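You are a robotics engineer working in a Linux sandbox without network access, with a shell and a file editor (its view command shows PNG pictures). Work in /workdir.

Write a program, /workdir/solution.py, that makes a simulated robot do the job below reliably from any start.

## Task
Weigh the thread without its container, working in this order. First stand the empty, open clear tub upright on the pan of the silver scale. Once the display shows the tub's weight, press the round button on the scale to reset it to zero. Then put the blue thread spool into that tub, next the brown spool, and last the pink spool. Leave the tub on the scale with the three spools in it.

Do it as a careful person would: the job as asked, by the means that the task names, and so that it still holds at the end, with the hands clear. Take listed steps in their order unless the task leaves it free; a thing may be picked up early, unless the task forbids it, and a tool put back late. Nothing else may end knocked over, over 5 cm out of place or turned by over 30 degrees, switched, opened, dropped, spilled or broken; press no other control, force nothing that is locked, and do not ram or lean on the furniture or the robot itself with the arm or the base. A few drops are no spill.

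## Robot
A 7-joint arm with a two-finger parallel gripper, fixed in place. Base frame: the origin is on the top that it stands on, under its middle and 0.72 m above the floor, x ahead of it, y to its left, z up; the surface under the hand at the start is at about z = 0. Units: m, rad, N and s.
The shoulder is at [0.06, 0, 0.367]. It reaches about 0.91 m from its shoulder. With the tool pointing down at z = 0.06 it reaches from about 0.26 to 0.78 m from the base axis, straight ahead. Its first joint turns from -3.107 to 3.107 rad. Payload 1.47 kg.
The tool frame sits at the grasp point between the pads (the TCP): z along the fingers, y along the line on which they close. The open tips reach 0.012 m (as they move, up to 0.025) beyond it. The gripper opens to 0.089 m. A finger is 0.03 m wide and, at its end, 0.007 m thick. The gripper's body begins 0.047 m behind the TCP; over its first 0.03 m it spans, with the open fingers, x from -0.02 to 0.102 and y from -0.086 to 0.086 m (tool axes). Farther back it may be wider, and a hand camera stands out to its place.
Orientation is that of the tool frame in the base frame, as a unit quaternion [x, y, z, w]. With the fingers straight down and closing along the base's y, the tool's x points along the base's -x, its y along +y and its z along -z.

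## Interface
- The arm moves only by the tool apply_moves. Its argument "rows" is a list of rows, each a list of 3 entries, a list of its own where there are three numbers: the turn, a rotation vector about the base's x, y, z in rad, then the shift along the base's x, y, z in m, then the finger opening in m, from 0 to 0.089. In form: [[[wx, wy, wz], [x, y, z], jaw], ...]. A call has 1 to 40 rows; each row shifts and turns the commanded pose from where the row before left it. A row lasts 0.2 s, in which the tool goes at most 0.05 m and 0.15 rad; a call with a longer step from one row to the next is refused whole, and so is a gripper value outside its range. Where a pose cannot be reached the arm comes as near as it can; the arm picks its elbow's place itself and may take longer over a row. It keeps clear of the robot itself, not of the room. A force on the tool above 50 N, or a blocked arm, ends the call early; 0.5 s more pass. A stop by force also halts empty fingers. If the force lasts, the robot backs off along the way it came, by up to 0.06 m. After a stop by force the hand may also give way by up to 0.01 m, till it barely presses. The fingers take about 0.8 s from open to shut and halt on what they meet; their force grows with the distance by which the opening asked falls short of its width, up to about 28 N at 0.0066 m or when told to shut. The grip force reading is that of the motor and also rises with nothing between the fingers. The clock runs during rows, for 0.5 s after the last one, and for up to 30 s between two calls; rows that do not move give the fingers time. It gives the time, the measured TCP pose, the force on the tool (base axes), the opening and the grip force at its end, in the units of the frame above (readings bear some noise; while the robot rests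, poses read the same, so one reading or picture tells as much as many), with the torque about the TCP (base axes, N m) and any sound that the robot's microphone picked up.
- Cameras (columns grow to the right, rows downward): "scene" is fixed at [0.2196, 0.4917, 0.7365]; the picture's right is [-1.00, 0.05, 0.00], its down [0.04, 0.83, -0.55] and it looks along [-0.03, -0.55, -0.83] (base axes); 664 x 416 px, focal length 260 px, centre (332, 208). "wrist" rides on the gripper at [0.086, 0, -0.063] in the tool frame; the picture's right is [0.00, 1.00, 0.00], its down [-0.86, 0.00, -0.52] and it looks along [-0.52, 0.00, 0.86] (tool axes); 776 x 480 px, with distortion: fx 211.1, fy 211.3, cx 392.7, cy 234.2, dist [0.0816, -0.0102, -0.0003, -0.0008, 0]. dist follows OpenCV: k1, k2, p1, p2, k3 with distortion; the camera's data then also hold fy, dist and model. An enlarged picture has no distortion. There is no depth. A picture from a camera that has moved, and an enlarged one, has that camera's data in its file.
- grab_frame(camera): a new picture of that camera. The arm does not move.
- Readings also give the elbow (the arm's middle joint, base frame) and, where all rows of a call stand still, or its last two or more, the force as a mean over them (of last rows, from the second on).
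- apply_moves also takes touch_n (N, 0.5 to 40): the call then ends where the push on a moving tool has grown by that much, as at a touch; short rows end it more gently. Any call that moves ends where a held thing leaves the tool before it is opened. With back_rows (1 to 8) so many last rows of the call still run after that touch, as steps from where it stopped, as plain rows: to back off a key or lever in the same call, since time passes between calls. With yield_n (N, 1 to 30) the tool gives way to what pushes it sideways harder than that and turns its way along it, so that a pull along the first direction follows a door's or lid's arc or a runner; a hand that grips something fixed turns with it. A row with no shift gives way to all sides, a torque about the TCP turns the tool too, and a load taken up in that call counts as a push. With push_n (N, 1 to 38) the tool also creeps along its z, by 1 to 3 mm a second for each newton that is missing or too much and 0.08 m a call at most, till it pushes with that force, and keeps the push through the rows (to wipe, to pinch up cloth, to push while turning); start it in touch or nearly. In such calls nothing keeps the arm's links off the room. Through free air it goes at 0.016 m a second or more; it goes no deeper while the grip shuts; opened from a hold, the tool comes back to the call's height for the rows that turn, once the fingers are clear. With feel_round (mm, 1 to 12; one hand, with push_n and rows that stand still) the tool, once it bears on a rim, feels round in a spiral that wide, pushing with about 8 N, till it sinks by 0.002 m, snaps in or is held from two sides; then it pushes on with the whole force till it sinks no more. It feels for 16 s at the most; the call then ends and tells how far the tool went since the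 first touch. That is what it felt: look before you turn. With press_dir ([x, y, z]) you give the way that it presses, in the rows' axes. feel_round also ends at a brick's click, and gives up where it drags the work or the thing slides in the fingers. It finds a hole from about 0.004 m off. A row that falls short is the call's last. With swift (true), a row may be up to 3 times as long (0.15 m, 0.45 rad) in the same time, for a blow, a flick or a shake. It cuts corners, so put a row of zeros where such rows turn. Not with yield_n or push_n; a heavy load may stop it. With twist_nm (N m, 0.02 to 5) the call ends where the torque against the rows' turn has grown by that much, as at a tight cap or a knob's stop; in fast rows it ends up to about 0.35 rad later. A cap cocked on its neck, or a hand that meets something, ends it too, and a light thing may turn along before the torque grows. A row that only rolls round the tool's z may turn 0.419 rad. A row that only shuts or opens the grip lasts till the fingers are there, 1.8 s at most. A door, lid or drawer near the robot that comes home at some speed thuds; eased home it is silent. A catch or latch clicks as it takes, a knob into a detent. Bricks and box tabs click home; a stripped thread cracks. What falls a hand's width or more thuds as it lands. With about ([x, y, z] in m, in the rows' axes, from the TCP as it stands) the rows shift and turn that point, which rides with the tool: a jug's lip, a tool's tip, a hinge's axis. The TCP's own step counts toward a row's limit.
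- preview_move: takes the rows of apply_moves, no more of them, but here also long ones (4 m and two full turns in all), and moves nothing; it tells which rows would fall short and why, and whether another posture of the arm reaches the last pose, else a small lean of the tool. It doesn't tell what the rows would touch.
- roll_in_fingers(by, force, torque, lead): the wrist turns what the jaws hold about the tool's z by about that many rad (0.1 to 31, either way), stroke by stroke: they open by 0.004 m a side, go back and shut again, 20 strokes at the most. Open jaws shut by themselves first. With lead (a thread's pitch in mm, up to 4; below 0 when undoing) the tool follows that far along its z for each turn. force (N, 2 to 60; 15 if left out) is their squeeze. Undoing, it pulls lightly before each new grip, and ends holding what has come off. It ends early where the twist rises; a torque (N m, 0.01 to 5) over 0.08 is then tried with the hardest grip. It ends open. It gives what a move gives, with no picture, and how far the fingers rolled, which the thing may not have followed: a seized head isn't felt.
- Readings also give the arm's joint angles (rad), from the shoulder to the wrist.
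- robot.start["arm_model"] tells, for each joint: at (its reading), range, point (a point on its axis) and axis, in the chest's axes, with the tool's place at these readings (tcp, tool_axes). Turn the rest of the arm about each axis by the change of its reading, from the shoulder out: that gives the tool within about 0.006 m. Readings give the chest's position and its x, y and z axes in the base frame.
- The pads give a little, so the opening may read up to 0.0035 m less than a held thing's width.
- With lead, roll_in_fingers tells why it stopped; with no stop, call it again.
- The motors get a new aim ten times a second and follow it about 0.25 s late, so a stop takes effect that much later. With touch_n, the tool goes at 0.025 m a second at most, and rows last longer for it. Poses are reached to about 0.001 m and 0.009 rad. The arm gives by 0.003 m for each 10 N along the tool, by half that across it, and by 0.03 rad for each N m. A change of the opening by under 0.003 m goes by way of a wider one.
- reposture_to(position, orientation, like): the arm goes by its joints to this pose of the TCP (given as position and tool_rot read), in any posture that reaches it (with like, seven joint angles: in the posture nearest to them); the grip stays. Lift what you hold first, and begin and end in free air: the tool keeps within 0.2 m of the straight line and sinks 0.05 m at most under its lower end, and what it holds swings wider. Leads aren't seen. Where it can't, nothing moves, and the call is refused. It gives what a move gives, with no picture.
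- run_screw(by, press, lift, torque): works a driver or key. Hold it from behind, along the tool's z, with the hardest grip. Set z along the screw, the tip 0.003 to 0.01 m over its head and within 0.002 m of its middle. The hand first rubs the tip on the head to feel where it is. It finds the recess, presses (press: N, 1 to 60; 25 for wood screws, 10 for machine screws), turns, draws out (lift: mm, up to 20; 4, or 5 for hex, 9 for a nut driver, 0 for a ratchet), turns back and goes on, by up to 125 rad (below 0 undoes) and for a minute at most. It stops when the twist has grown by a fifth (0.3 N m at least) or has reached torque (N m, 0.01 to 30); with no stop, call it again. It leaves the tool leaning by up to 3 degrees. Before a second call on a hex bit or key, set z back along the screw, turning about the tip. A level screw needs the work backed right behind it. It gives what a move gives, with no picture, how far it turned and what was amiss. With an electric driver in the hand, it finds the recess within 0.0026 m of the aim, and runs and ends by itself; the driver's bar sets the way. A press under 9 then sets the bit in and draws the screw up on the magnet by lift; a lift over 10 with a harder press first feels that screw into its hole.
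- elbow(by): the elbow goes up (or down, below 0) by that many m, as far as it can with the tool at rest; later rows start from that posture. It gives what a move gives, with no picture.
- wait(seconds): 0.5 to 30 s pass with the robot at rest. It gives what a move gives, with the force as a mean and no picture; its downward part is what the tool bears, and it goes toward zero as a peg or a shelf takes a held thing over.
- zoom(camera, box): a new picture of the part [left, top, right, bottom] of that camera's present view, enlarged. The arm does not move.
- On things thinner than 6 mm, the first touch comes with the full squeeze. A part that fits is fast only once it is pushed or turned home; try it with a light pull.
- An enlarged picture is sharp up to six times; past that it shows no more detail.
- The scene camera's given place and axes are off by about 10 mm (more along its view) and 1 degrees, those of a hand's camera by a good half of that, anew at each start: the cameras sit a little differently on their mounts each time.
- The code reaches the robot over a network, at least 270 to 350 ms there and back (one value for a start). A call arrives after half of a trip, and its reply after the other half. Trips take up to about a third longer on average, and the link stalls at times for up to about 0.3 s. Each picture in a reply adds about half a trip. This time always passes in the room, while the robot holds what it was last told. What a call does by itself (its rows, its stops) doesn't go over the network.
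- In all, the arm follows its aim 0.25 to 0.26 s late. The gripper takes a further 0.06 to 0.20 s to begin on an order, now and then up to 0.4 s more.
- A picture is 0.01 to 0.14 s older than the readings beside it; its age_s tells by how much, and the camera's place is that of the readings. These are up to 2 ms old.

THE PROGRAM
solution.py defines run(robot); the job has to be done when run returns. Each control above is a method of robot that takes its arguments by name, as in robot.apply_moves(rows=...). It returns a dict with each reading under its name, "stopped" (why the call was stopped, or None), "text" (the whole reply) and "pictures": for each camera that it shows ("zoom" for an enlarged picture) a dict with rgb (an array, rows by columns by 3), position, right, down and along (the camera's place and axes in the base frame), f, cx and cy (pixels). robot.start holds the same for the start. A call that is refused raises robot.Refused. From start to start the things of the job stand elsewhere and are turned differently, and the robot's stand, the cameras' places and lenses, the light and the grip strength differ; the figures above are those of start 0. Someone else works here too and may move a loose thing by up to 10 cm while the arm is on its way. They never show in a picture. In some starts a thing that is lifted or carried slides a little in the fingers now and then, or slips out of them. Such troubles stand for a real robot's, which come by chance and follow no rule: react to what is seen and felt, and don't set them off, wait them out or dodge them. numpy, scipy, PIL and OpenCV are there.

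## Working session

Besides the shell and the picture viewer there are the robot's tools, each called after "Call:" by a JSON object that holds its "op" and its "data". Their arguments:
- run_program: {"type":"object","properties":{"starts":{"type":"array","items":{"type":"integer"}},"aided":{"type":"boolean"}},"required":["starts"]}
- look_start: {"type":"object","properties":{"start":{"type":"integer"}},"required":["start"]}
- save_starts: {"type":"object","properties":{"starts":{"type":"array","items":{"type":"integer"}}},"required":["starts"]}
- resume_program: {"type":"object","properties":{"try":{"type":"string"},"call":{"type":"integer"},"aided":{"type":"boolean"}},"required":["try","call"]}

Start 0 reads:
t: 0.0
position: [0.4619, -0.0303, 0.3368]
tool_rot: [0.0, 1.0, 0.0, 0.0]
wrist_force: [0.2, 0.0, 0.3]
ft_torque: [-0.02, -0.02, 0.02]
finger_gap: 0.0888
grasp_force: 0.1
joint angles: [1.447, 1.072, -1.997, 2.168, 0.927, 1.602, 2.3]
elbow: [0.1386, 0.2373, 0.5279]
chest position: [-0.0001, -0.0001, 0.367]
chest axes: [[1.0, -0.0002, 0.0], [0.0002, 1.0, 0.0], [0.0, 0.0, 1.0]]
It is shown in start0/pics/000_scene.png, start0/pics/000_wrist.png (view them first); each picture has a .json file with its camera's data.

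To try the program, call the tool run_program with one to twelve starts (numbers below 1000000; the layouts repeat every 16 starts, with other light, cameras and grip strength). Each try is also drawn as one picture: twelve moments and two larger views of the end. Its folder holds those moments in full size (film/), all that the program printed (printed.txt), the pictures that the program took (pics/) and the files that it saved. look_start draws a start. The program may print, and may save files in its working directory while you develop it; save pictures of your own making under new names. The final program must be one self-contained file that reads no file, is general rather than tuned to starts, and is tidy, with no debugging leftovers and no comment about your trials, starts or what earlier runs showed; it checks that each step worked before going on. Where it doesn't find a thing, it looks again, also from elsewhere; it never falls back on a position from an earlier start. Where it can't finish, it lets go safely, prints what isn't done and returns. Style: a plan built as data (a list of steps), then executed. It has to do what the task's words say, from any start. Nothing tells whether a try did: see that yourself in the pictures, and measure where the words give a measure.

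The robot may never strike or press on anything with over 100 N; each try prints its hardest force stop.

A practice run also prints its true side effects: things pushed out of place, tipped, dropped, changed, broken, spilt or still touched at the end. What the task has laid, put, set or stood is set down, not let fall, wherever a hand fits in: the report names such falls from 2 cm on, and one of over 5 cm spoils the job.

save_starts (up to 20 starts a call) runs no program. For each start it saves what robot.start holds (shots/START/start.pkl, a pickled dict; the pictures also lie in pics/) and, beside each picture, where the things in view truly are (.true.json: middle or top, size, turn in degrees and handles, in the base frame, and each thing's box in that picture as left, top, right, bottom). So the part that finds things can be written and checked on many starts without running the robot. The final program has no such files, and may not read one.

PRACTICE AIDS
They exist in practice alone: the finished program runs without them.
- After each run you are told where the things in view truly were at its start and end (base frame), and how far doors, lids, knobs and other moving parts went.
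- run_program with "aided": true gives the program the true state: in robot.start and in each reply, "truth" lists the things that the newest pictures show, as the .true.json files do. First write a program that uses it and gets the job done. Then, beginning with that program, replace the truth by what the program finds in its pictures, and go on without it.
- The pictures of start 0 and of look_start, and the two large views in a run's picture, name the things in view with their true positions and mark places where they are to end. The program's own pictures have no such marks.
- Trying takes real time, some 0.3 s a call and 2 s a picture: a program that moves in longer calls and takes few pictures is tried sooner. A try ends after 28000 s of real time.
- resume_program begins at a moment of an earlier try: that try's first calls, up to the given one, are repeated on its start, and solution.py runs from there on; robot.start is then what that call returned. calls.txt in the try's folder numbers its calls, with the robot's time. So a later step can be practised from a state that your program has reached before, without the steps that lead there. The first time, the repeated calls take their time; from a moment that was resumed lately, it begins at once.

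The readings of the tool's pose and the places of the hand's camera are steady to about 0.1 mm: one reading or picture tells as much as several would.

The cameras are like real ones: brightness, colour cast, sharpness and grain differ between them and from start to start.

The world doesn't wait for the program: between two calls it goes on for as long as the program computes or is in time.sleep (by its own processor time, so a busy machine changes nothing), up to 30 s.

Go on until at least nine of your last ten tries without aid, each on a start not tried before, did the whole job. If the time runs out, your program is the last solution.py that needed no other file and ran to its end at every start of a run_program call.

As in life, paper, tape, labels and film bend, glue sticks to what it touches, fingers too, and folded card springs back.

```bash
cd /workdir; ls -laR . | head -50; cat start0/pics/*.json; nproc; free -g; python3 -c "import cv2, scipy, numpy; print(cv2.__version__, scipy.__version__, numpy.__version__)"; pip list 2>/dev/null
```

```text
.:
total 16
drwxr-xr-x  4 agent agent 4096 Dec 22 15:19 .
drwxr-xr-x 22 root  root  4096 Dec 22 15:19 ..
drwxr-xr-x  2 agent agent 4096 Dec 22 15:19 pics
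drwxr-xr-x  3 agent agent 4096 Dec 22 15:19 start0

./pics:
total 8
drwxr-xr-x 2 agent agent 4096 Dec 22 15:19 .
drwxr-xr-x 4 agent agent 4096 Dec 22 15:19 ..

./start0:
total 12
drwxr-xr-x 3 agent agent 4096 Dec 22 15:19 .
drwxr-xr-x 4 agent agent 4096 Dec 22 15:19 ..
drwxr-xr-x 2 agent agent 4096 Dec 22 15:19 pics

./start0/pics:
total 812
drwxr-xr-x 2 agent agent   4096 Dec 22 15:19 .
drwxr-xr-x 3 agent agent   4096 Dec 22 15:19 ..
-rw-r--r-- 1 agent agent    197 Jan  1  1970 000_scene.json
-rw-r--r-- 1 agent agent 372204 Jan  1  1970 000_scene.png
-rw-r--r-- 1 agent agent    274 Jan  1  1970 000_wrist.json
-rw-r--r-- 1 agent agent 440207 Jan  1  1970 000_wrist.png
{"position": [0.2196, 0.4917, 0.7365], "right": [-0.9988, 0.0484, 0.0], "down": [0.0403, 0.833, -0.5518], "along": [-0.0267, -0.5512, -0.8339], "f": 260.5, "cx": 332.0, "cy": 208.0, "age_s": 0.054}{"position": [0.375, -0.0307, 0.3999], "right": [-0.0006, 1.0, -0.0001], "down": [0.855, 0.0005, 0.5187], "along": [0.5187, 0.0002, -0.855], "f": 211.1, "cx": 392.7, "cy": 234.2, "fy": 211.3, "dist": [0.0816, -0.0102, -0.0003, -0.0008, 0], "model": "radial", "age_s": 0.019}2
               total        used        free      shared  buff/cache   available
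Mem:               3           0           3           0           0           3
Swap:              0           0           0
4.12.0 1.16.1 2.3.5
```

View /workdir/start0/pics/000_scene.png

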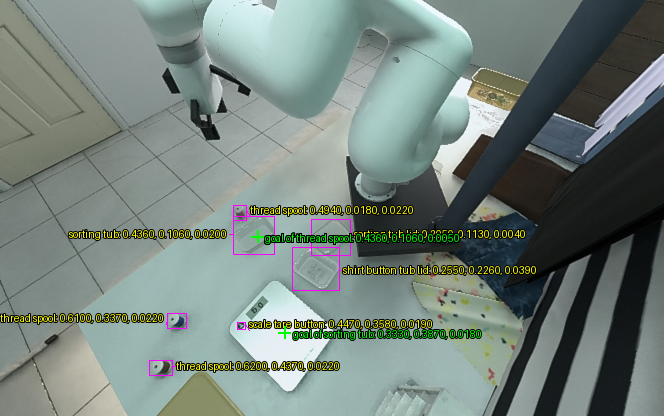

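View /workdir/start0/pics/000_wrist.png

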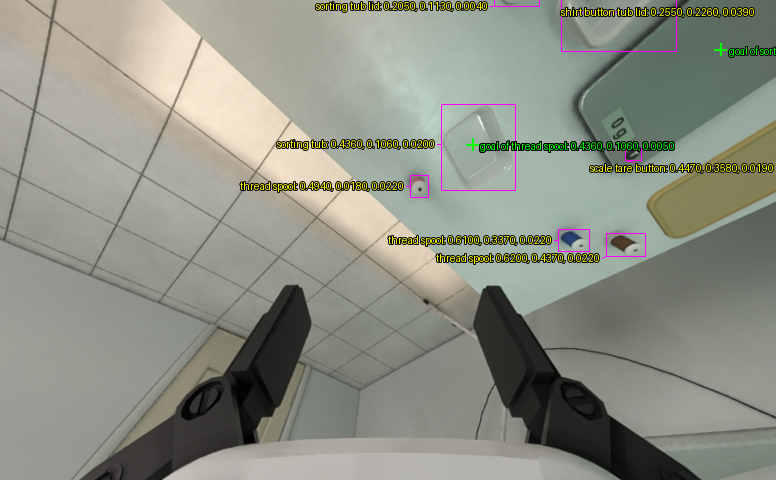

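Call:
{"op": "save_starts", "data": {"starts": [0,1,2,3,4,5,6,7,8,9,10,11,12,13,14,15,16,17,18,19]}}

```text
shots/0: start.pkl, pics/000_scene.true.json, pics/000_wrist.true.json
shots/1: start.pkl, pics/000_scene.true.json, pics/000_wrist.true.json
shots/2: start.pkl, pics/000_scene.true.json, pics/000_wrist.true.json
shots/3: start.pkl, pics/000_scene.true.json, pics/000_wrist.true.json
shots/4: start.pkl, pics/000_scene.true.json, pics/000_wrist.true.json
shots/5: start.pkl, pics/000_scene.true.json, pics/000_wrist.true.json
shots/6: start.pkl, pics/000_scene.true.json, pics/000_wrist.true.json
shots/7: start.pkl, pics/000_scene.true.json, pics/000_wrist.true.json
shots/8: start.pkl, pics/000_scene.true.json, pics/000_wrist.true.json
shots/9: start.pkl, pics/000_scene.true.json, pics/000_wrist.true.json
shots/10: start.pkl, pics/000_scene.true.json, pics/000_wrist.true.json
shots/11: start.pkl, pics/000_scene.true.json, pics/000_wrist.true.json
shots/12: start.pkl, pics/000_scene.true.json, pics/000_wrist.true.json
shots/13: start.pkl, pics/000_scene.true.json, pics/000_wrist.true.json
shots/14: start.pkl, pics/000_scene.true.json, pics/000_wrist.true.json
shots/15: start.pkl, pics/000_scene.true.json, pics/000_wrist.true.json
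shots/16: start.pkl, pics/000_scene.true.json, pics/000_wrist.true.json
shots/17: start.pkl, pics/000_scene.true.json, pics/000_wrist.true.json
shots/18: start.pkl, pics/000_scene.true.json, pics/000_wrist.true.json
shots/19: start.pkl, pics/000_scene.true.json, pics/000_wrist.true.json
```

```bash
cd /workdir; ls -R shots/0; cat shots/0/pics/000_scene.true.json; echo; cat shots/0/pics/000_wrist.true.json; python3 -c "
import pickle
d=pickle.load(open('shots/0/start.pkl','rb'))
for k,v in d.items():
    if k=='pictures':
        for c,p in v.items(): print(c,{a:(b if a!='rgb' else b.shape) for a,b in p.items()})
    else: print(k,v)
"
```

```text
shots/0:
pics
start.pkl

shots/0/pics:
000_scene.json
000_scene.png
000_scene.true.json
000_wrist.json
000_wrist.png
000_wrist.true.json
{"time_s": 0.0, "things": [{"name": "sorting tub", "centre": [0.436, 0.106, 0.02], "size": [0.08, 0.11, 0.04], "yaw": -54.0, "tilt": 0, "foot_top_z": [0.0, 0.04], "box": [233, 216, 274, 254]}, {"name": "scale pan", "top": [0.333, 0.387, 0.018], "size": [0.146, 0.14], "yaw": 48.0}, {"name": "scale tare button", "centre": [0.447, 0.358, 0.019], "handles": [[0.447, 0.358, 0.021]], "moves": "slides", "axis": [0.0, 0.0, -1.0], "now": -0.0, "shut_open": [0.0, 0.002], "box": [237, 322, 245, 329]}, {"name": "thread spool", "centre": [0.61, 0.337, 0.022], "size": [0.028, 0.028, 0.043], "yaw": 3.0, "tilt": 0, "foot_top_z": [0.0, 0.043], "box": [167, 313, 186, 328]}, {"name": "thread spool", "centre": [0.62, 0.437, 0.022], "size": [0.028, 0.028, 0.043], "yaw": 94.0, "tilt": 0, "foot_top_z": [0.0, 0.043], "box": [149, 360, 172, 375]}, {"name": "thread spool", "centre": [0.494, 0.018, 0.022], "size": [0.028, 0.028, 0.043], "yaw": 63.0, "tilt": 0, "foot_top_z": [0.0, 0.043], "box": [233, 205, 246, 220]}, {"name":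 "shirt button tub lid", "centre": [0.255, 0.226, 0.039], "size": [0.086, 0.116, 0.007], "yaw": 53.0, "tilt": 0, "foot_top_z": [0.035, 0.042], "box": [292, 247, 339, 290]}, {"name": "sorting tub lid", "centre": [0.205, 0.113, 0.004], "size": [0.086, 0.116, 0.007], "yaw": 129.0, "tilt": 180, "foot_top_z": [0.0, 0.007], "box": [311, 219, 350, 255]}]}
{"time_s": 0.0, "things": [{"name": "sorting tub", "centre": [0.436, 0.106, 0.02], "size": [0.08, 0.11, 0.04], "yaw": -54.0, "tilt": 0, "foot_top_z": [0.0, 0.04], "box": [441, 104, 515, 190]}, {"name": "scale pan", "top": [0.333, 0.387, 0.018], "size": [0.146, 0.14], "yaw": 48.0}, {"name": "scale tare button", "centre": [0.447, 0.358, 0.019], "handles": [[0.447, 0.358, 0.021]], "moves": "slides", "axis": [0.0, 0.0, -1.0], "now": -0.0, "shut_open": [0.0, 0.002], "box": [625, 148, 641, 160]}, {"name": "thread spool", "centre": [0.61, 0.337, 0.022], "size": [0.028, 0.028, 0.043], "yaw": 3.0, "tilt": 0, "foot_top_z": [0.0, 0.043], "box": [558, 229, 589, 251]}, {"name": "thread spool", "centre": [0.62, 0.437, 0.022], "size": [0.028, 0.028, 0.043], "yaw": 94.0, "tilt": 0, "foot_top_z": [0.0, 0.043], "box": [606, 233, 645, 256]}, {"name": "thread spool", "centre": [0.494, 0.018, 0.022], "size": [0.028, 0.028, 0.043], "yaw": 63.0, "tilt": 0, "foot_top_z": [0.0, 0.043], "box": [410, 175, 428, 197]}, {"name": "shirt button tub lid", "centre": [0.255, 0.226, 0.039], "size": [0.086, 0.116, 0.007], "yaw": 53.0, "tilt": 0, "foot_top_z": [0.035, 0.042], "box": [561, -28, 676, 51]}, {"name": "sorting tub lid", "centre": [0.205, 0.113, 0.004], "size": [0.086, 0.116, 0.007], "yaw": 129.0, "tilt": 180, "foot_top_z": [0.0, 0.007], "box": [494, -19, 539, 6]}]}stopped None
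text t: 0.0
position: [0.4619, -0.0303, 0.3368]
tool_rot: [0.0, 1.0, 0.0, 0.0]
wrist_force: [0.2, 0.0, 0.3]
ft_torque: [-0.02, -0.02, 0.02]
finger_gap: 0.0888
grasp_force: 0.1
joint angles: [1.447, 1.072, -1.997, 2.168, 0.927, 1.602, 2.3]
elbow: [0.1386, 0.2373, 0.5279]
chest position: [-0.0001, -0.0001, 0.367]
chest axes: [[1.0, -0.0002, 0.0], [0.0002, 1.0, 0.0], [0.0, 0.0, 1.0]]
t 0.0
position [0.4619, -0.0303, 0.3368]
tool_rot [0.0, 1.0, 0.0, 0.0]
wrist_force [0.2, 0.0, 0.3]
ft_torque [-0.02, -0.02, 0.02]
finger_gap 0.0888
grasp_force 0.1
joint angles [1.447, 1.072, -1.997, 2.168, 0.927, 1.602, 2.3]
elbow [0.1386, 0.2373, 0.5279]
chest position [-0.0001, -0.0001, 0.367]
chest axes [[1.0, -0.0002, 0.0], [0.0002, 1.0, 0.0], [0.0, 0.0, 1.0]]
scene {'position': array([0.2196, 0.4917, 0.7365]), 'right': array([-0.9988,  0.0484,  0.    ]), 'down': array([ 0.0403,  0.833 , -0.5518]), 'along': array([-0.0267, -0.5512, -0.8339]), 'f': 260.5, 'cx': 332.0, 'cy': 208.0, 'age_s': 0.054, 'rgb': (416, 664, 3)}
wrist {'position': array([ 0.375 , -0.0307,  0.3999]), 'right': array([-6.e-04,  1.e+00, -1.e-04]), 'down': array([8.550e-01, 5.000e-04, 5.187e-01]), 'along': array([ 5.187e-01,  2.000e-04, -8.550e-01]), 'f': 211.1, 'cx': 392.7, 'cy': 234.2, 'fy': 211.3, 'dist': array([ 0.0816, -0.0102, -0.0003, -0.0008,  0.    ]), 'model': 'radial', 'age_s': 0.019, 'rgb': (480, 776, 3)}
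arm_model {'at': [1.44775, 1.07128, -1.99701, 2.16735, 0.9266, 1.60186, 2.30034], 'range': [[-3.05433, 3.05433], [-2.02458, 2.05949], [-3.05433, 3.05433], [-0.05236, 3.15905], [-3.05433, 3.05433], [-1.65806, 3.10669], [-3.05433, 3.05433]], 'point': [[0.06, 0.0, 0.0], [0.06, 0.0, 0.0], [0.0916, 0.2553, 0.1404], [0.1377, 0.2391, 0.1594], [0.4113, 0.0265, 0.2166], [0.4113, 0.0265, 0.2166], [0.462, -0.0301, 0.1196]], 'axis': [[0.0, 0.0, 1.0], [-0.9924, 0.1228, 0.0], [0.1078, 0.8712, 0.479], [0.4638, 0.3821, -0.7993], [0.6669, -0.7445, 0.0311], [0.7449, 0.6672, -0.0001], [-0.0001, -0.0001, -1.0]], 'slides': [False, False, False, False, False, False, False], 'tcp': [0.462, -0.0301, -0.0302], 'tool_axes': [[-1.0, -0.0009, 0.0001], [-0.0009, 1.0, -0.0001], [-0.0001, -0.0001, -1.0]]}
```

```bash
cd /workdir; python3 -c "
import pickle,json,numpy as np
np.set_printoptions(precision=3,suppress=True)
for s in range(20):
    d=pickle.load(open(f'shots/{s}/start.pkl','rb'))
    p=d['pictures']['scene'];w=d['pictures']['wrist']
    print('==',s,d['position'],d['tool_rot'],d['joint angles'],d['chest position'])
    print('  scene',p['position'],p['along'],p['f'],p['rgb'].shape, p.get('dist'),'wrist',w['position']-d['position'],w['along'],w['f'],w['rgb'].shape,w.get('dist'))
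    seen=[]
    for c in ('scene','wrist'):
      for t in json.load(open(f'shots/{s}/pics/000_{c}.true.json'))['things']:
        k=(t['name'],t.get('centre',t.get('top')),t.get('size'),t.get('yaw'),t.get('tilt'))
        if k not in seen: seen.append(k); print('    ',c,*k)
"
python3 -c "
from PIL import Image
for k in range(4):
  for c in ('scene','wrist'):
    ims=[Image.open(f'shots/{s}/pics/000_{c}.png') for s in range(4*k,4*k+4)]
    w=max(i.width for i in ims);h=max(i.height for i in ims)
    M=Image.new('RGB',(2*w,2*h))
    for i,im in enumerate(ims): M.paste(im,((i%2)*w,(i//2)*h))
    M.save(f'pics/m_{c}{k}.png')
"
```

```text
== 0 [0.4619, -0.0303, 0.3368] [0.0, 1.0, 0.0, 0.0] [1.447, 1.072, -1.997, 2.168, 0.927, 1.602, 2.3] [-0.0001, -0.0001, 0.367]
  scene [0.22  0.492 0.737] [-0.027 -0.551 -0.834] 260.5 (416, 664, 3) None wrist [-0.087 -0.     0.063] [ 0.519  0.    -0.855] 211.1 (480, 776, 3) [ 0.082 -0.01  -0.    -0.001  0.   ]
     scene sorting tub [0.436, 0.106, 0.02] [0.08, 0.11, 0.04] -54.0 0
     scene scale pan [0.333, 0.387, 0.018] [0.146, 0.14] 48.0 None
     scene scale tare button [0.447, 0.358, 0.019] None None None
     scene thread spool [0.61, 0.337, 0.022] [0.028, 0.028, 0.043] 3.0 0
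     scene thread spool [0.62, 0.437, 0.022] [0.028, 0.028, 0.043] 94.0 0
     scene thread spool [0.494, 0.018, 0.022] [0.028, 0.028, 0.043] 63.0 0
     scene shirt button tub lid [0.255, 0.226, 0.039] [0.086, 0.116, 0.007] 53.0 0
     scene sorting tub lid [0.205, 0.113, 0.004] [0.086, 0.116, 0.007] 129.0 180
== 1 [0.4625, 0.0096, 0.2696] [0.0, 1.0, 0.0, 0.0] [1.438, -0.634, -1.285, 2.335, -0.684, 1.119, -2.581] [0.0001, -0.0, 0.367]
  scene [ 0.218 -0.487  0.581] [-0.148  0.831 -0.537] 293.8 (416, 664, 3) None wrist [-0.087  0.     0.063] [ 0.518 -0.001 -0.855] 211.1 (480, 776, 3) [ 0.082 -0.01  -0.    -0.001  0.   ]
     scene sorting tub [0.257, -0.129, 0.02] [0.08, 0.11, 0.04] 47.0 0
     scene scale pan [0.333, 0.316, 0.018] [0.146, 0.14] 48.0 None
     scene scale tare button [0.447, 0.287, 0.019] None None None
     scene thread spool [0.533, 0.184, 0.022] [0.028, 0.028, 0.043] 7.0 0
     scene thread spool [0.581, 0.335, 0.022] [0.028, 0.028, 0.043] 152.0 0
     scene thread spool [0.397, 0.025, 0.022] [0.028, 0.028, 0.043] -72.0 0
     scene shirt button tub lid [0.255, 0.156, 0.039] [0.086, 0.116, 0.007] 53.0 0
     scene shirt button tub [0.255, 0.156, 0.02] [0.08, 0.11, 0.04] 53.0 0
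     scene sorting tub lid [0.205, 0.042, 0.004] [0.086, 0.116, 0.007] 129.0 180
     scene scale [0.347, 0.304, 0.009] [0.17, 0.22, 0.018] 48.0 0
== 2 [0.2333, 0.2692, 0.2747] [0.0, 1.0, 0.0, 0.0] [0.892, -0.457, 0.103, 2.632, 0.056, 0.965, -2.189] [-0.0002, -0.0002, 0.367]
  scene [0.399 0.496 0.575] [-0.068 -0.286 -0.956] 222.5 (416, 664, 3) None wrist [-0.085  0.     0.063] [ 0.518 -0.    -0.856] 211.1 (480, 776, 3) [ 0.082 -0.01  -0.    -0.001  0.   ]
     scene sorting tub [0.26, -0.288, 0.02] [0.08, 0.11, 0.04] -68.0 0
     scene scale pan [0.333, 0.245, 0.018] [0.146, 0.14] 48.0 None
     scene scale tare button [0.447, 0.217, 0.019] None None None
     scene thread spool [0.431, 0.327, 0.022] [0.028, 0.028, 0.043] 115.0 0
     scene thread spool [0.655, 0.325, 0.022] [0.028, 0.028, 0.043] 97.0 0
     scene thread spool [0.43, 0.066, 0.022] [0.028, 0.028, 0.043] -22.0 0
     scene 20 mm spare flower button [0.097, 0.419, 0.159] [0.018, 0.019, 0.003] 84.0 0
     scene 20 mm spare flower button [0.113, 0.435, 0.159] [0.018, 0.019, 0.003] 111.0 0
     scene 15 mm spare button [0.175, 0.503, 0.232] [0.015, 0.014, 0.003] 94.0 0
     scene 15 mm spare button [0.15, 0.476, 0.159] [0.015, 0.014, 0.003] 118.0 0
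     scene top left notions cabinet drawer [0.06, 0.456, 0.248] None None None
     scene 20 mm spare flower button [0.095, 0.454, 0.159] [0.018, 0.019, 0.003] 103.0 0
     scene 15 mm spare button [0.162, 0.489, 0.159] [0.015, 0.014, 0.003] 111.0 0
     scene 15 mm spare button [0.177, 0.501, 0.159] [0.015, 0.014, 0.003] 70.0 0
     scene second left notions cabinet drawer [0.06, 0.456, 0.175] None None None
     scene 20 mm spare domed button [0.097, 0.418, 0.086] [0.02, 0.019, 0.003] 80.0 0
== 3 [0.4507, -0.1064, 0.2819] [0.0, 1.0, 0.0, 0.0] [-1.82, -0.944, 1.278, 2.274, 0.915, 1.368, 2.161] [-0.0, 0.0, 0.3673]
  scene [0.396 0.491 0.738] [-0.247 -0.592 -0.767] 304.2 (416, 664, 3) None wrist [-0.087  0.     0.063] [ 0.518  0.    -0.856] 211.1 (480, 776, 3) [ 0.082 -0.01  -0.    -0.001  0.   ]
     scene sorting tub [0.24, -0.214, 0.02] [0.08, 0.11, 0.04] -14.0 0
     scene scale pan [0.333, 0.245, 0.018] [0.146, 0.14] 48.0 None
     scene scale tare button [0.447, 0.217, 0.019] None None None
     scene thread spool [0.555, 0.17, 0.022] [0.028, 0.028, 0.043] -126.0 0
     scene thread spool [0.636, 0.229, 0.022] [0.028, 0.028, 0.043] 54.0 0
     scene thread spool [0.515, -0.05, 0.022] [0.028, 0.028, 0.043] -79.0 0
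     scene shirt button tub lid [0.255, 0.085, 0.039] [0.086, 0.116, 0.007] 53.0 0
     scene 11 mm shirt button [0.276, 0.083, 0.004] [0.011, 0.01, 0.003] 94.0 0
     scene 11 mm shirt button [0.265, 0.073, 0.004] [0.011, 0.01, 0.003] 127.0 0
     scene sorting tub lid [0.205, -0.028, 0.004] [0.086, 0.116, 0.007] 129.0 180
     scene shirt button tub [0.255, 0.085, 0.02] [0.08, 0.11, 0.04] 53.0 0
     scene scale [0.347, 0.233, 0.009] [0.17, 0.22, 0.018] 48.0 0
== 4 [0.3507, 0.294, 0.298] [0.0, 1.0, 0.0, 0.0] [0.668, -0.154, 0.119, 2.293, 0.021, 1.0, -2.368] [0.0001, 0.0, 0.3669]
  scene [ 0.398 -0.49   0.738] [-0.156  0.63  -0.761] 260.6 (416, 664, 3) None wrist [-0.087  0.001  0.063] [ 0.518 -0.    -0.855] 211.1 (480, 776, 3) [ 0.082 -0.01  -0.    -0.001  0.   ]
     scene sorting tub [0.47, -0.203, 0.02] [0.08, 0.11, 0.04] 116.0 0
     scene scale pan [0.333, 0.245, 0.018] [0.146, 0.14] 48.0 None
     scene scale tare button [0.447, 0.217, 0.019] None None None
     scene thread spool [0.615, 0.191, 0.022] [0.028, 0.028, 0.043] -171.0 0
     scene thread spool [0.661, 0.281, 0.022] [0.028, 0.028, 0.043] -152.0 0
     scene thread spool [0.416, -0.091, 0.022] [0.028, 0.028, 0.043] 34.0 0
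     scene scale [0.347, 0.233, 0.009] [0.17, 0.22, 0.018] 48.0 0
     scene top second notions cabinet drawer [0.129, 0.524, 0.248] None None None
     scene top left notions cabinet drawer [0.06, 0.456, 0.248] None None None
     scene top third notions cabinet drawer [0.197, 0.593, 0.248] None None None
     scene second second notions cabinet drawer [0.129, 0.524, 0.175] None None None
     scene shirt button tub lid [0.255, 0.085, 0.039] [0.086, 0.116, 0.007] 53.0 0
     scene yellow lid [0.495, 0.424, 0.004] [0.138, 0.226, 0.007] 49.0 0
     scene 18 mm spare button [0.287, 0.612, 0.159] [0.018, 0.017, 0.003] 133.0 0
     scene second left notions cabinet drawer [0.06, 0.456, 0.175] None None None
     scene 15 mm spare button [0.218, 0.547, 0.086] [0.015, 0.014, 0.003] 115.0 0
== 5 [0.4768, 0.2402, 0.2681] [0.0, 1.0, 0.0, 0.0] [0.138, 0.112, 0.394, 2.094, -0.052, 0.944, -2.58] [-0.0001, -0.0001, 0.3672]
  scene [ 0.226 -0.492  0.738] [ 0.419  0.52  -0.745] 317.5 (416, 664, 3) None wrist [-0.087 -0.001  0.063] [ 0.516 -0.    -0.856] 211.1 (480, 776, 3) [ 0.082 -0.01  -0.    -0.001  0.   ]
     scene sorting tub [0.424, -0.18, 0.02] [0.08, 0.11, 0.04] 80.0 0
     scene scale pan [0.333, 0.245, 0.018] [0.146, 0.14] 48.0 None
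     scene scale tare button [0.447, 0.217, 0.019] None None None
     scene thread spool [0.564, 0.281, 0.022] [0.028, 0.028, 0.043] -74.0 0
     scene thread spool [0.685, 0.315, 0.022] [0.028, 0.028, 0.043] 180.0 0
     scene thread spool [0.348, -0.048, 0.022] [0.028, 0.028, 0.043] 177.0 0
     scene scale [0.347, 0.233, 0.009] [0.17, 0.22, 0.018] 48.0 0
     scene yellow lid [0.495, 0.424, 0.004] [0.138, 0.226, 0.007] 49.0 0
     scene shirt button tub lid [0.255, 0.085, 0.039] [0.086, 0.116, 0.007] 53.0 0
     scene shirt button tub [0.255, 0.085, 0.02] [0.08, 0.11, 0.04] 53.0 0
     scene top second notions cabinet drawer [0.129, 0.524, 0.248] None None None
== 6 [0.4275, -0.2377, 0.3463] [0.0, 1.0, 0.0, 0.0] [-0.55, -0.117, -0.023, 2.114, -0.003, 1.145, 2.571] [0.0001, -0.0, 0.3671]
  scene [ 0.06  -0.491  0.582] [ 0.657  0.599 -0.458] 322.2 (416, 664, 3) None wrist [-0.087 -0.001  0.063] [ 0.518 -0.001 -0.856] 211.1 (480, 776, 3) [ 0.082 -0.01  -0.    -0.001  0.   ]
     scene sorting tub [0.433, -0.154, 0.02] [0.08, 0.11, 0.04] -164.0 0
     scene scale pan [0.333, 0.245, 0.018] [0.146, 0.14] 48.0 None
     scene scale tare button [0.447, 0.217, 0.019] None None None
     scene thread spool [0.554, 0.197, 0.022] [0.028, 0.028, 0.043] 135.0 0
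     scene thread spool [0.633, 0.265, 0.022] [0.028, 0.028, 0.043] 28.0 0
     scene thread spool [0.54, 0.118, 0.022] [0.028, 0.028, 0.043] 156.0 0
== 7 [0.4466, -0.1445, 0.3003] [0.0, 1.0, 0.0, 0.0] [-0.833, -0.176, 0.456, 2.292, 0.091, 1.011, 2.71] [0.0, -0.0001, 0.3671]
  scene [ 0.053 -0.636  0.584] [ 0.225  0.902 -0.368] 284.0 (416, 664, 3) None wrist [-0.086 -0.001  0.063] [ 0.518 -0.003 -0.856] 211.1 (480, 776, 3) [ 0.082 -0.01  -0.    -0.001  0.   ]
     scene sorting tub [0.309, 0.084, 0.02] [0.08, 0.11, 0.04] -55.0 0
     scene scale pan [0.709, 0.338, 0.018] [0.146, 0.14] 3.0 None
     scene scale tare button [0.769, 0.237, 0.019] None None None
     scene thread spool [0.82, 0.134, 0.022] [0.028, 0.028, 0.043] -73.0 0
     scene thread spool [0.896, 0.076, 0.022] [0.028, 0.028, 0.043] -166.0 0
     scene thread spool [0.634, 0.037, 0.022] [0.028, 0.028, 0.043] 57.0 0
== 8 [0.4498, 0.1156, 0.2963] [0.0, 1.0, 0.0, 0.0] [1.688, -0.637, -1.229, 2.279, -0.649, 1.19, -2.334] [0.0001, 0.0001, 0.3669]
  scene [ 0.053 -0.488  0.581] [ 0.197  0.802 -0.564] 323.7 (416, 664, 3) None wrist [-0.085 -0.001  0.063] [ 0.516 -0.002 -0.857] 211.1 (480, 776, 3) [ 0.082 -0.01  -0.    -0.001  0.   ]
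     scene sorting tub [0.28, -0.108, 0.02] [0.08, 0.11, 0.04] -135.0 0
     scene scale pan [0.333, 0.316, 0.018] [0.146, 0.14] 48.0 None
     scene scale tare button [0.447, 0.287, 0.019] None None None
     scene thread spool [0.543, 0.263, 0.022] [0.028, 0.028, 0.043] 108.0 0
     scene thread spool [0.602, 0.285, 0.022] [0.028, 0.028, 0.043] 22.0 0
     scene thread spool [0.46, 0.12, 0.022] [0.028, 0.028, 0.043] -153.0 0
     scene shirt button tub lid [0.255, 0.156, 0.039] [0.086, 0.116, 0.007] 53.0 0
     scene 11 mm shirt button [0.276, 0.154, 0.004] [0.011, 0.01, 0.003] 94.0 0
     scene shirt button tub [0.255, 0.156, 0.02] [0.08, 0.11, 0.04] 53.0 0
     scene 11 mm shirt button [0.265, 0.144, 0.004] [0.011, 0.01, 0.003] 127.0 0
     scene 11 mm shirt button [0.258, 0.133, 0.004] [0.011, 0.01, 0.003] 49.0 0
     scene 11 mm shirt button [0.263, 0.166, 0.004] [0.011, 0.01, 0.003] 94.0 0
     scene 11 mm shirt button [0.256, 0.155, 0.004] [0.011, 0.01, 0.003] 111.0 0
     scene scale [0.347, 0.304, 0.009] [0.17, 0.22, 0.018] 48.0 0
     scene sorting tub lid [0.205, 0.042, 0.004] [0.086, 0.116, 0.007] 129.0 180
== 9 [0.4626, -0.0181, 0.2594] [0.0, 1.0, 0.0, 0.0] [1.424, -0.709, -1.328, 2.339, -0.768, 1.141, -2.592] [-0.0, -0.0001, 0.367]
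  scene [ 0.407 -0.638  0.582] [ 0.468  0.765 -0.442] 265.1 (416, 664, 3) None wrist [-0.087 -0.001  0.063] [ 0.518 -0.    -0.855] 211.1 (480, 776, 3) [ 0.082 -0.01  -0.    -0.001  0.   ]
     scene sorting tub [0.491, -0.12, 0.02] [0.08, 0.11, 0.04] -56.0 0
     scene scale pan [0.333, 0.316, 0.018] [0.146, 0.14] 48.0 None
     scene scale tare button [0.447, 0.287, 0.019] None None None
     scene thread spool [0.598, 0.293, 0.022] [0.028, 0.028, 0.043] 168.0 0
     scene thread spool [0.651, 0.418, 0.022] [0.028, 0.028, 0.043] -59.0 0
     scene thread spool [0.53, 0.165, 0.022] [0.028, 0.028, 0.043] 2.0 0
     scene shirt button tub lid [0.255, 0.156, 0.039] [0.086, 0.116, 0.007] 53.0 0
     scene 11 mm shirt button [0.276, 0.154, 0.004] [0.011, 0.01, 0.003] 94.0 0
     scene shirt button tub [0.255, 0.156, 0.02] [0.08, 0.11, 0.04] 53.0 0
     scene sorting tub lid [0.205, 0.042, 0.004] [0.086, 0.116, 0.007] 129.0 180
     scene scale [0.347, 0.304, 0.009] [0.17, 0.22, 0.018] 48.0 0
== 10 [0.3915, -0.0082, 0.3457] [0.0, 1.0, 0.0, 0.0] [1.225, -0.956, -0.92, 2.388, -0.71, 1.489, -2.494] [-0.0, -0.0, 0.3668]
  scene [ 0.229 -0.639  0.585] [ 0.615  0.746 -0.257] 319.5 (416, 664, 3) None wrist [-0.088  0.001  0.063] [ 0.516  0.001 -0.856] 211.1 (480, 776, 3) [ 0.082 -0.01  -0.    -0.001  0.   ]
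     scene sorting tub [0.605, -0.065, 0.02] [0.08, 0.11, 0.04] -48.0 0
     scene scale pan [0.333, 0.245, 0.018] [0.146, 0.14] 48.0 None
     scene scale tare button [0.447, 0.217, 0.019] None None None
     scene thread spool [0.549, 0.187, 0.022] [0.028, 0.028, 0.043] 128.0 0
     scene thread spool [0.658, 0.279, 0.022] [0.028, 0.028, 0.043] -126.0 0
     scene thread spool [0.458, 0.032, 0.022] [0.028, 0.028, 0.043] -113.0 0
     scene shirt button tub lid [0.255, 0.085, 0.039] [0.086, 0.116, 0.007] 53.0 0
     scene shirt button tub [0.255, 0.085, 0.02] [0.08, 0.11, 0.04] 53.0 0
     scene 11 mm shirt button [0.276, 0.083, 0.004] [0.011, 0.01, 0.003] 94.0 0
     scene 11 mm shirt button [0.265, 0.073, 0.004] [0.011, 0.01, 0.003] 127.0 0
     scene 11 mm shirt button [0.258, 0.062, 0.004] [0.011, 0.01, 0.003] 49.0 0
     scene 11 mm shirt button [0.256, 0.084, 0.004] [0.011, 0.01, 0.003] 111.0 0
     scene 11 mm shirt button [0.263, 0.095, 0.004] [0.011, 0.01, 0.003] 94.0 0
     scene 11 mm shirt button [0.244, 0.076, 0.004] [0.011, 0.01, 0.003] 45.0 0
     scene 11 mm shirt button [0.253, 0.107, 0.004] [0.011, 0.01, 0.003] 135.0 0
     scene 11 mm shirt button [0.242, 0.097, 0.004] [0.011, 0.01, 0.003] 103.0 0
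== 11 [0.3275, 0.3544, 0.3361] [0.0, 1.0, 0.0, 0.0] [0.81, -0.089, 0.112, 2.114, 0.01, 1.117, -2.225] [0.0001, 0.0001, 0.3669]
  scene [ 0.059 -0.639  0.582] [ 0.563  0.695 -0.448] 303.1 (416, 664, 3) None wrist [-0.086  0.001  0.063] [ 0.517 -0.002 -0.856] 211.1 (480, 776, 3) [ 0.082 -0.01  -0.    -0.001  0.   ]
     scene sorting tub [0.322, -0.239, 0.02] [0.08, 0.11, 0.04] -176.0 0
     scene scale pan [0.333, 0.245, 0.018] [0.146, 0.14] 48.0 None
     scene scale tare button [0.447, 0.217, 0.019] None None None
     scene thread spool [0.526, 0.23, 0.022] [0.028, 0.028, 0.043] 171.0 0
     scene thread spool [0.661, 0.299, 0.022] [0.028, 0.028, 0.043] -95.0 0
     scene thread spool [0.532, 0.1, 0.022] [0.028, 0.028, 0.043] 34.0 0
     scene 18 mm spare button [0.217, 0.544, 0.232] [0.018, 0.017, 0.003] 58.0 0
     scene 18 mm spare button [0.234, 0.557, 0.232] [0.018, 0.017, 0.003] 83.0 0
     scene 18 mm spare button [0.248, 0.572, 0.232] [0.018, 0.017, 0.003] 94.0 0
     scene 18 mm spare button [0.215, 0.575, 0.232] [0.018, 0.017, 0.003] 72.0 0
     scene 15 mm spare button [0.177, 0.501, 0.159] [0.015, 0.014, 0.003] 70.0 0
     scene top second notions cabinet drawer [0.129, 0.524, 0.248] None None None
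     scene top third notions cabinet drawer [0.197, 0.593, 0.248] None None None
     scene second second notions cabinet drawer [0.129, 0.524, 0.175] None None None
     scene 18 mm spare button [0.287, 0.612, 0.159] [0.018, 0.017, 0.003] 133.0 0
     scene second third notions cabinet drawer [0.197, 0.593, 0.175] None None None
== 12 [0.2967, 0.4308, 0.301] [0.0, 1.0, 0.0, 0.0] [0.948, 0.098, 0.124, 2.002, -0.014, 1.044, -2.063] [0.0002, 0.0, 0.367]
  scene [ 0.06  -0.642  0.581] [ 0.674  0.5   -0.544] 261.2 (416, 664, 3) None wrist [-0.086 -0.001  0.063] [ 0.517  0.    -0.856] 211.1 (480, 776, 3) [ 0.082 -0.01  -0.    -0.001  0.   ]
     scene sorting tub [0.36, -0.098, 0.02] [0.08, 0.11, 0.04] 165.0 0
     scene scale pan [0.333, 0.316, 0.018] [0.146, 0.14] 48.0 None
     scene scale tare button [0.447, 0.287, 0.019] None None None
     scene thread spool [0.535, 0.193, 0.022] [0.028, 0.028, 0.043] 114.0 0
     scene thread spool [0.632, 0.314, 0.022] [0.028, 0.028, 0.043] 120.0 0
     scene thread spool [0.459, 0.001, 0.022] [0.028, 0.028, 0.043] -135.0 0
     scene 18 mm spare button [0.217, 0.614, 0.232] [0.018, 0.017, 0.003] 58.0 0
     scene 18 mm spare button [0.234, 0.628, 0.232] [0.018, 0.017, 0.003] 83.0 0
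     scene 15 mm spare button [0.177, 0.571, 0.159] [0.015, 0.014, 0.003] 70.0 0
     scene 15 mm spare button [0.151, 0.547, 0.159] [0.015, 0.014, 0.003] 118.0 0
     scene 15 mm spare button [0.162, 0.56, 0.159] [0.015, 0.014, 0.003] 111.0 0
     scene top second notions cabinet drawer [0.129, 0.595, 0.248] None None None
     scene 15 mm spare button [0.16, 0.589, 0.159] [0.015, 0.014, 0.003] 106.0 0
     scene top third notions cabinet drawer [0.197, 0.663, 0.248] None None None
     scene top left notions cabinet drawer [0.06, 0.526, 0.248] None None None
     scene second second notions cabinet drawer [0.129, 0.595, 0.175] None None None
== 13 [0.4692, -0.15, 0.2756] [0.0, 1.0, 0.0, 0.0] [-0.45, -0.051, 0.098, 2.253, 0.005, 0.939, 2.786] [-0.0001, -0.0001, 0.3668]
  scene [0.223 0.49  0.738] [ 0.188 -0.635 -0.749] 314.8 (416, 664, 3) None wrist [-0.086  0.001  0.063] [ 0.517  0.001 -0.856] 211.1 (480, 776, 3) [ 0.082 -0.01  -0.    -0.001  0.   ]
     scene sorting tub [0.332, -0.141, 0.02] [0.08, 0.11, 0.04] 14.0 0
     scene scale pan [0.333, 0.245, 0.018] [0.146, 0.14] 48.0 None
     scene scale tare button [0.447, 0.217, 0.019] None None None
     scene thread spool [0.516, 0.153, 0.022] [0.028, 0.028, 0.043] 6.0 0
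     scene thread spool [0.605, 0.247, 0.022] [0.028, 0.028, 0.043] -38.0 0
     scene thread spool [0.448, 0.058, 0.022] [0.028, 0.028, 0.043] 14.0 0
     scene shirt button tub lid [0.255, 0.085, 0.039] [0.086, 0.116, 0.007] 53.0 0
     scene sorting tub lid [0.205, -0.028, 0.004] [0.086, 0.116, 0.007] 129.0 180
     scene shirt button tub [0.255, 0.085, 0.02] [0.08, 0.11, 0.04] 53.0 0
== 14 [0.4934, 0.0956, 0.2545] [0.001, 1.0, 0.0, 0.0] [-1.271, 0.565, 1.613, 2.215, -0.661, 1.059, -2.428] [-0.0001, 0.0, 0.3671]
  scene [ 0.056 -0.638  0.742] [ 0.412  0.787 -0.459] 311.0 (416, 664, 3) None wrist [-0.086 -0.001  0.063] [ 0.518 -0.001 -0.856] 211.1 (480, 776, 3) [ 0.082 -0.01  -0.    -0.001  0.   ]
     scene sorting tub [0.328, -0.098, 0.02] [0.08, 0.11, 0.04] -100.0 0
     scene scale pan [0.333, 0.316, 0.018] [0.146, 0.14] 48.0 None
     scene scale tare button [0.447, 0.287, 0.019] None None None
     scene thread spool [0.484, 0.353, 0.022] [0.028, 0.028, 0.043] 107.0 0
     scene thread spool [0.677, 0.261, 0.022] [0.028, 0.028, 0.043] -150.0 0
     scene thread spool [0.446, -0.053, 0.022] [0.028, 0.028, 0.043] 39.0 0
     scene shirt button tub lid [0.255, 0.156, 0.039] [0.086, 0.116, 0.007] 53.0 0
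     scene shirt button tub [0.255, 0.156, 0.02] [0.08, 0.11, 0.04] 53.0 0
     scene scale [0.347, 0.304, 0.009] [0.17, 0.22, 0.018] 48.0 0
     scene sorting tub lid [0.205, 0.042, 0.004] [0.086, 0.116, 0.007] 129.0 180
== 15 [0.4203, 0.0926, 0.3453] [0.0, 1.0, 0.0, 0.0] [1.536, -0.777, -1.014, 2.285, -0.651, 1.382, -2.316] [0.0001, -0.0, 0.3671]
  scene [0.215 0.641 0.738] [-0.321 -0.575 -0.752] 269.2 (416, 664, 3) None wrist [-0.087 -0.001  0.063] [ 0.518 -0.001 -0.856] 211.1 (480, 776, 3) [ 0.082 -0.01  -0.    -0.001  0.   ]
     scene sorting tub [0.365, -0.161, 0.02] [0.08, 0.11, 0.04] -67.0 0
     scene scale pan [0.333, 0.245, 0.018] [0.146, 0.14] 48.0 None
     scene scale tare button [0.447, 0.217, 0.019] None None None
     scene thread spool [0.541, 0.199, 0.022] [0.028, 0.028, 0.043] 129.0 0
     scene thread spool [0.617, 0.23, 0.022] [0.028, 0.028, 0.043] -160.0 0
     scene thread spool [0.537, 0.009, 0.022] [0.028, 0.028, 0.043] 23.0 0
     scene shirt button tub lid [0.255, 0.085, 0.039] [0.086, 0.116, 0.007] 53.0 0
     scene shirt button tub [0.255, 0.085, 0.02] [0.08, 0.11, 0.04] 53.0 0
     scene scale [0.347, 0.233, 0.009] [0.17, 0.22, 0.018] 48.0 0
     scene 11 mm shirt button [0.276, 0.083, 0.004] [0.011, 0.01, 0.003] 94.0 0
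     scene 11 mm shirt button [0.265, 0.073, 0.004] [0.011, 0.01, 0.003] 127.0 0
     scene 11 mm shirt button [0.263, 0.095, 0.004] [0.011, 0.01, 0.003] 94.0 0
     scene 11 mm shirt button [0.256, 0.084, 0.004] [0.011, 0.01, 0.003] 111.0 0
     scene 11 mm shirt button [0.258, 0.062, 0.004] [0.011, 0.01, 0.003] 49.0 0
     scene 11 mm shirt button [0.253, 0.107, 0.004] [0.011, 0.01, 0.003] 135.0 0
     scene 11 mm shirt button [0.244, 0.076, 0.004] [0.011, 0.01, 0.003] 45.0 0
== 16 [0.4848, 0.224, 0.2703] [0.0, 1.0, 0.0, 0.0] [0.113, 0.105, 0.38, 2.096, -0.047, 0.949, -2.62] [0.0002, -0.0, 0.367]
  scene [0.223 0.492 0.577] [ 0.191 -0.524 -0.83 ] 325.6 (416, 664, 3) None wrist [-0.087 -0.     0.063] [ 0.515 -0.    -0.857] 211.1 (480, 776, 3) [ 0.082 -0.01  -0.    -0.001  0.   ]
     scene sorting tub [0.436, 0.106, 0.02] [0.08, 0.11, 0.04] -54.0 0
     scene scale pan [0.333, 0.387, 0.018] [0.146, 0.14] 48.0 None
     scene scale tare button [0.447, 0.358, 0.019] None None None
     scene thread spool [0.61, 0.337, 0.022] [0.028, 0.028, 0.043] 3.0 0
     scene thread spool [0.62, 0.437, 0.022] [0.028, 0.028, 0.043] 94.0 0
     scene thread spool [0.494, 0.018, 0.022] [0.028, 0.028, 0.043] 63.0 0
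     scene shirt button tub lid [0.255, 0.226, 0.039] [0.086, 0.116, 0.007] 53.0 0
     scene scale [0.347, 0.375, 0.009] [0.17, 0.22, 0.018] 48.0 0
     scene shirt button tub [0.255, 0.226, 0.02] [0.08, 0.11, 0.04] 53.0 0
     scene sorting tub lid [0.205, 0.113, 0.004] [0.086, 0.116, 0.007] 129.0 180
     scene yellow lid [0.495, 0.566, 0.004] [0.138, 0.226, 0.007] 49.0 0
== 17 [0.4116, 0.0085, 0.3362] [0.0, 1.0, 0.0, 0.0] [1.361, -0.953, -1.005, 2.347, -0.763, 1.477, -2.429] [0.0, 0.0, 0.367]
  scene [ 0.049 -0.638  0.58 ] [-0.064  0.809 -0.584] 279.3 (416, 664, 3) None wrist [-0.085 -0.001  0.063] [ 0.517  0.    -0.856] 211.1 (480, 776, 3) [ 0.082 -0.01  -0.    -0.001  0.   ]
     scene sorting tub [0.257, -0.129, 0.02] [0.08, 0.11, 0.04] 47.0 0
     scene scale pan [0.333, 0.316, 0.018] [0.146, 0.14] 48.0 None
     scene scale tare button [0.447, 0.287, 0.019] None None None
     scene thread spool [0.533, 0.184, 0.022] [0.028, 0.028, 0.043] 7.0 0
     scene thread spool [0.581, 0.335, 0.022] [0.028, 0.028, 0.043] 152.0 0
     scene thread spool [0.397, 0.025, 0.022] [0.028, 0.028, 0.043] -72.0 0
     scene shirt button tub lid [0.255, 0.156, 0.039] [0.086, 0.116, 0.007] 53.0 0
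     scene shirt button tub [0.255, 0.156, 0.02] [0.08, 0.11, 0.04] 53.0 0
     scene 11 mm shirt button [0.258, 0.133, 0.004] [0.011, 0.01, 0.003] 49.0 0
     scene 11 mm shirt button [0.276, 0.154, 0.004] [0.011, 0.01, 0.003] 94.0 0
     scene 11 mm shirt button [0.265, 0.144, 0.004] [0.011, 0.01, 0.003] 127.0 0
     scene sorting tub lid [0.205, 0.042, 0.004] [0.086, 0.116, 0.007] 129.0 180
     scene 11 mm shirt button [0.256, 0.155, 0.004] [0.011, 0.01, 0.003] 111.0 0
     scene 11 mm shirt button [0.263, 0.166, 0.004] [0.011, 0.01, 0.003] 94.0 0
     scene 11 mm shirt button [0.244, 0.147, 0.004] [0.011, 0.01, 0.003] 45.0 0
     scene 11 mm shirt button [0.253, 0.177, 0.004] [0.011, 0.01, 0.003] 135.0 0
== 18 [0.4601, -0.0505, 0.359] [0.0, 1.0, 0.0, 0.0] [-1.651, -0.89, 1.122, 2.138, 0.777, 1.518, 2.354] [0.0, 0.0002, 0.3669]
  scene [ 0.226 -0.492  0.578] [ 0.428  0.549 -0.718] 260.1 (416, 664, 3) None wrist [-0.085  0.001  0.063] [ 0.518  0.    -0.856] 211.1 (480, 776, 3) [ 0.082 -0.01  -0.    -0.001  0.   ]
     scene sorting tub [0.259, -0.288, 0.02] [0.08, 0.11, 0.04] -68.0 0
     scene scale pan [0.333, 0.245, 0.018] [0.146, 0.14] 48.0 None
     scene scale tare button [0.447, 0.217, 0.019] None None None
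     scene thread spool [0.431, 0.327, 0.022] [0.028, 0.028, 0.043] 115.0 0
     scene thread spool [0.656, 0.324, 0.022] [0.028, 0.028, 0.043] 97.0 0
     scene thread spool [0.43, 0.066, 0.022] [0.028, 0.028, 0.043] -22.0 0
     scene shirt button tub lid [0.255, 0.085, 0.039] [0.086, 0.116, 0.007] 53.0 0
     scene 11 mm shirt button [0.276, 0.083, 0.004] [0.011, 0.01, 0.003] 94.0 0
     scene shirt button tub [0.255, 0.085, 0.02] [0.08, 0.11, 0.04] 53.0 0
     scene 11 mm shirt button [0.265, 0.073, 0.004] [0.011, 0.01, 0.003] 127.0 0
     scene 11 mm shirt button [0.258, 0.062, 0.004] [0.011, 0.01, 0.003] 49.0 0
     scene 11 mm shirt button [0.256, 0.084, 0.004] [0.011, 0.01, 0.003] 111.0 0
     scene 11 mm shirt button [0.263, 0.095, 0.004] [0.011, 0.01, 0.003] 94.0 0
     scene sorting tub lid [0.205, -0.028, 0.004] [0.086, 0.116, 0.007] 129.0 180
     scene 11 mm shirt button [0.253, 0.107, 0.004] [0.011, 0.01, 0.003] 135.0 0
== 19 [0.5035, -0.1782, 0.2633] [0.0, 1.0, 0.0, 0.0] [-0.279, 0.099, -0.105, 2.115, 0.012, 0.929, 2.751] [0.0001, -0.0001, 0.367]
  scene [0.218 0.639 0.739] [-0.112 -0.745 -0.658] 252.4 (416, 664, 3) None wrist [-0.086 -0.001  0.063] [ 0.518  0.001 -0.855] 211.1 (480, 776, 3) [ 0.082 -0.01  -0.    -0.001  0.   ]
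     scene sorting tub [0.24, -0.214, 0.02] [0.08, 0.11, 0.04] -14.0 0
     scene scale pan [0.333, 0.245, 0.018] [0.146, 0.14] 48.0 None
     scene scale tare button [0.447, 0.217, 0.019] None None None
     scene thread spool [0.555, 0.17, 0.022] [0.028, 0.028, 0.043] -126.0 0
     scene thread spool [0.636, 0.229, 0.022] [0.028, 0.028, 0.043] 55.0 0
     scene thread spool [0.515, -0.049, 0.022] [0.028, 0.028, 0.043] -79.0 0
     scene sorting tub lid [0.205, -0.028, 0.004] [0.086, 0.116, 0.007] 129.0 180
     scene shirt button tub lid [0.255, 0.085, 0.039] [0.086, 0.116, 0.007] 53.0 0
     scene shirt button tub [0.255, 0.085, 0.02] [0.08, 0.11, 0.04] 53.0 0
```

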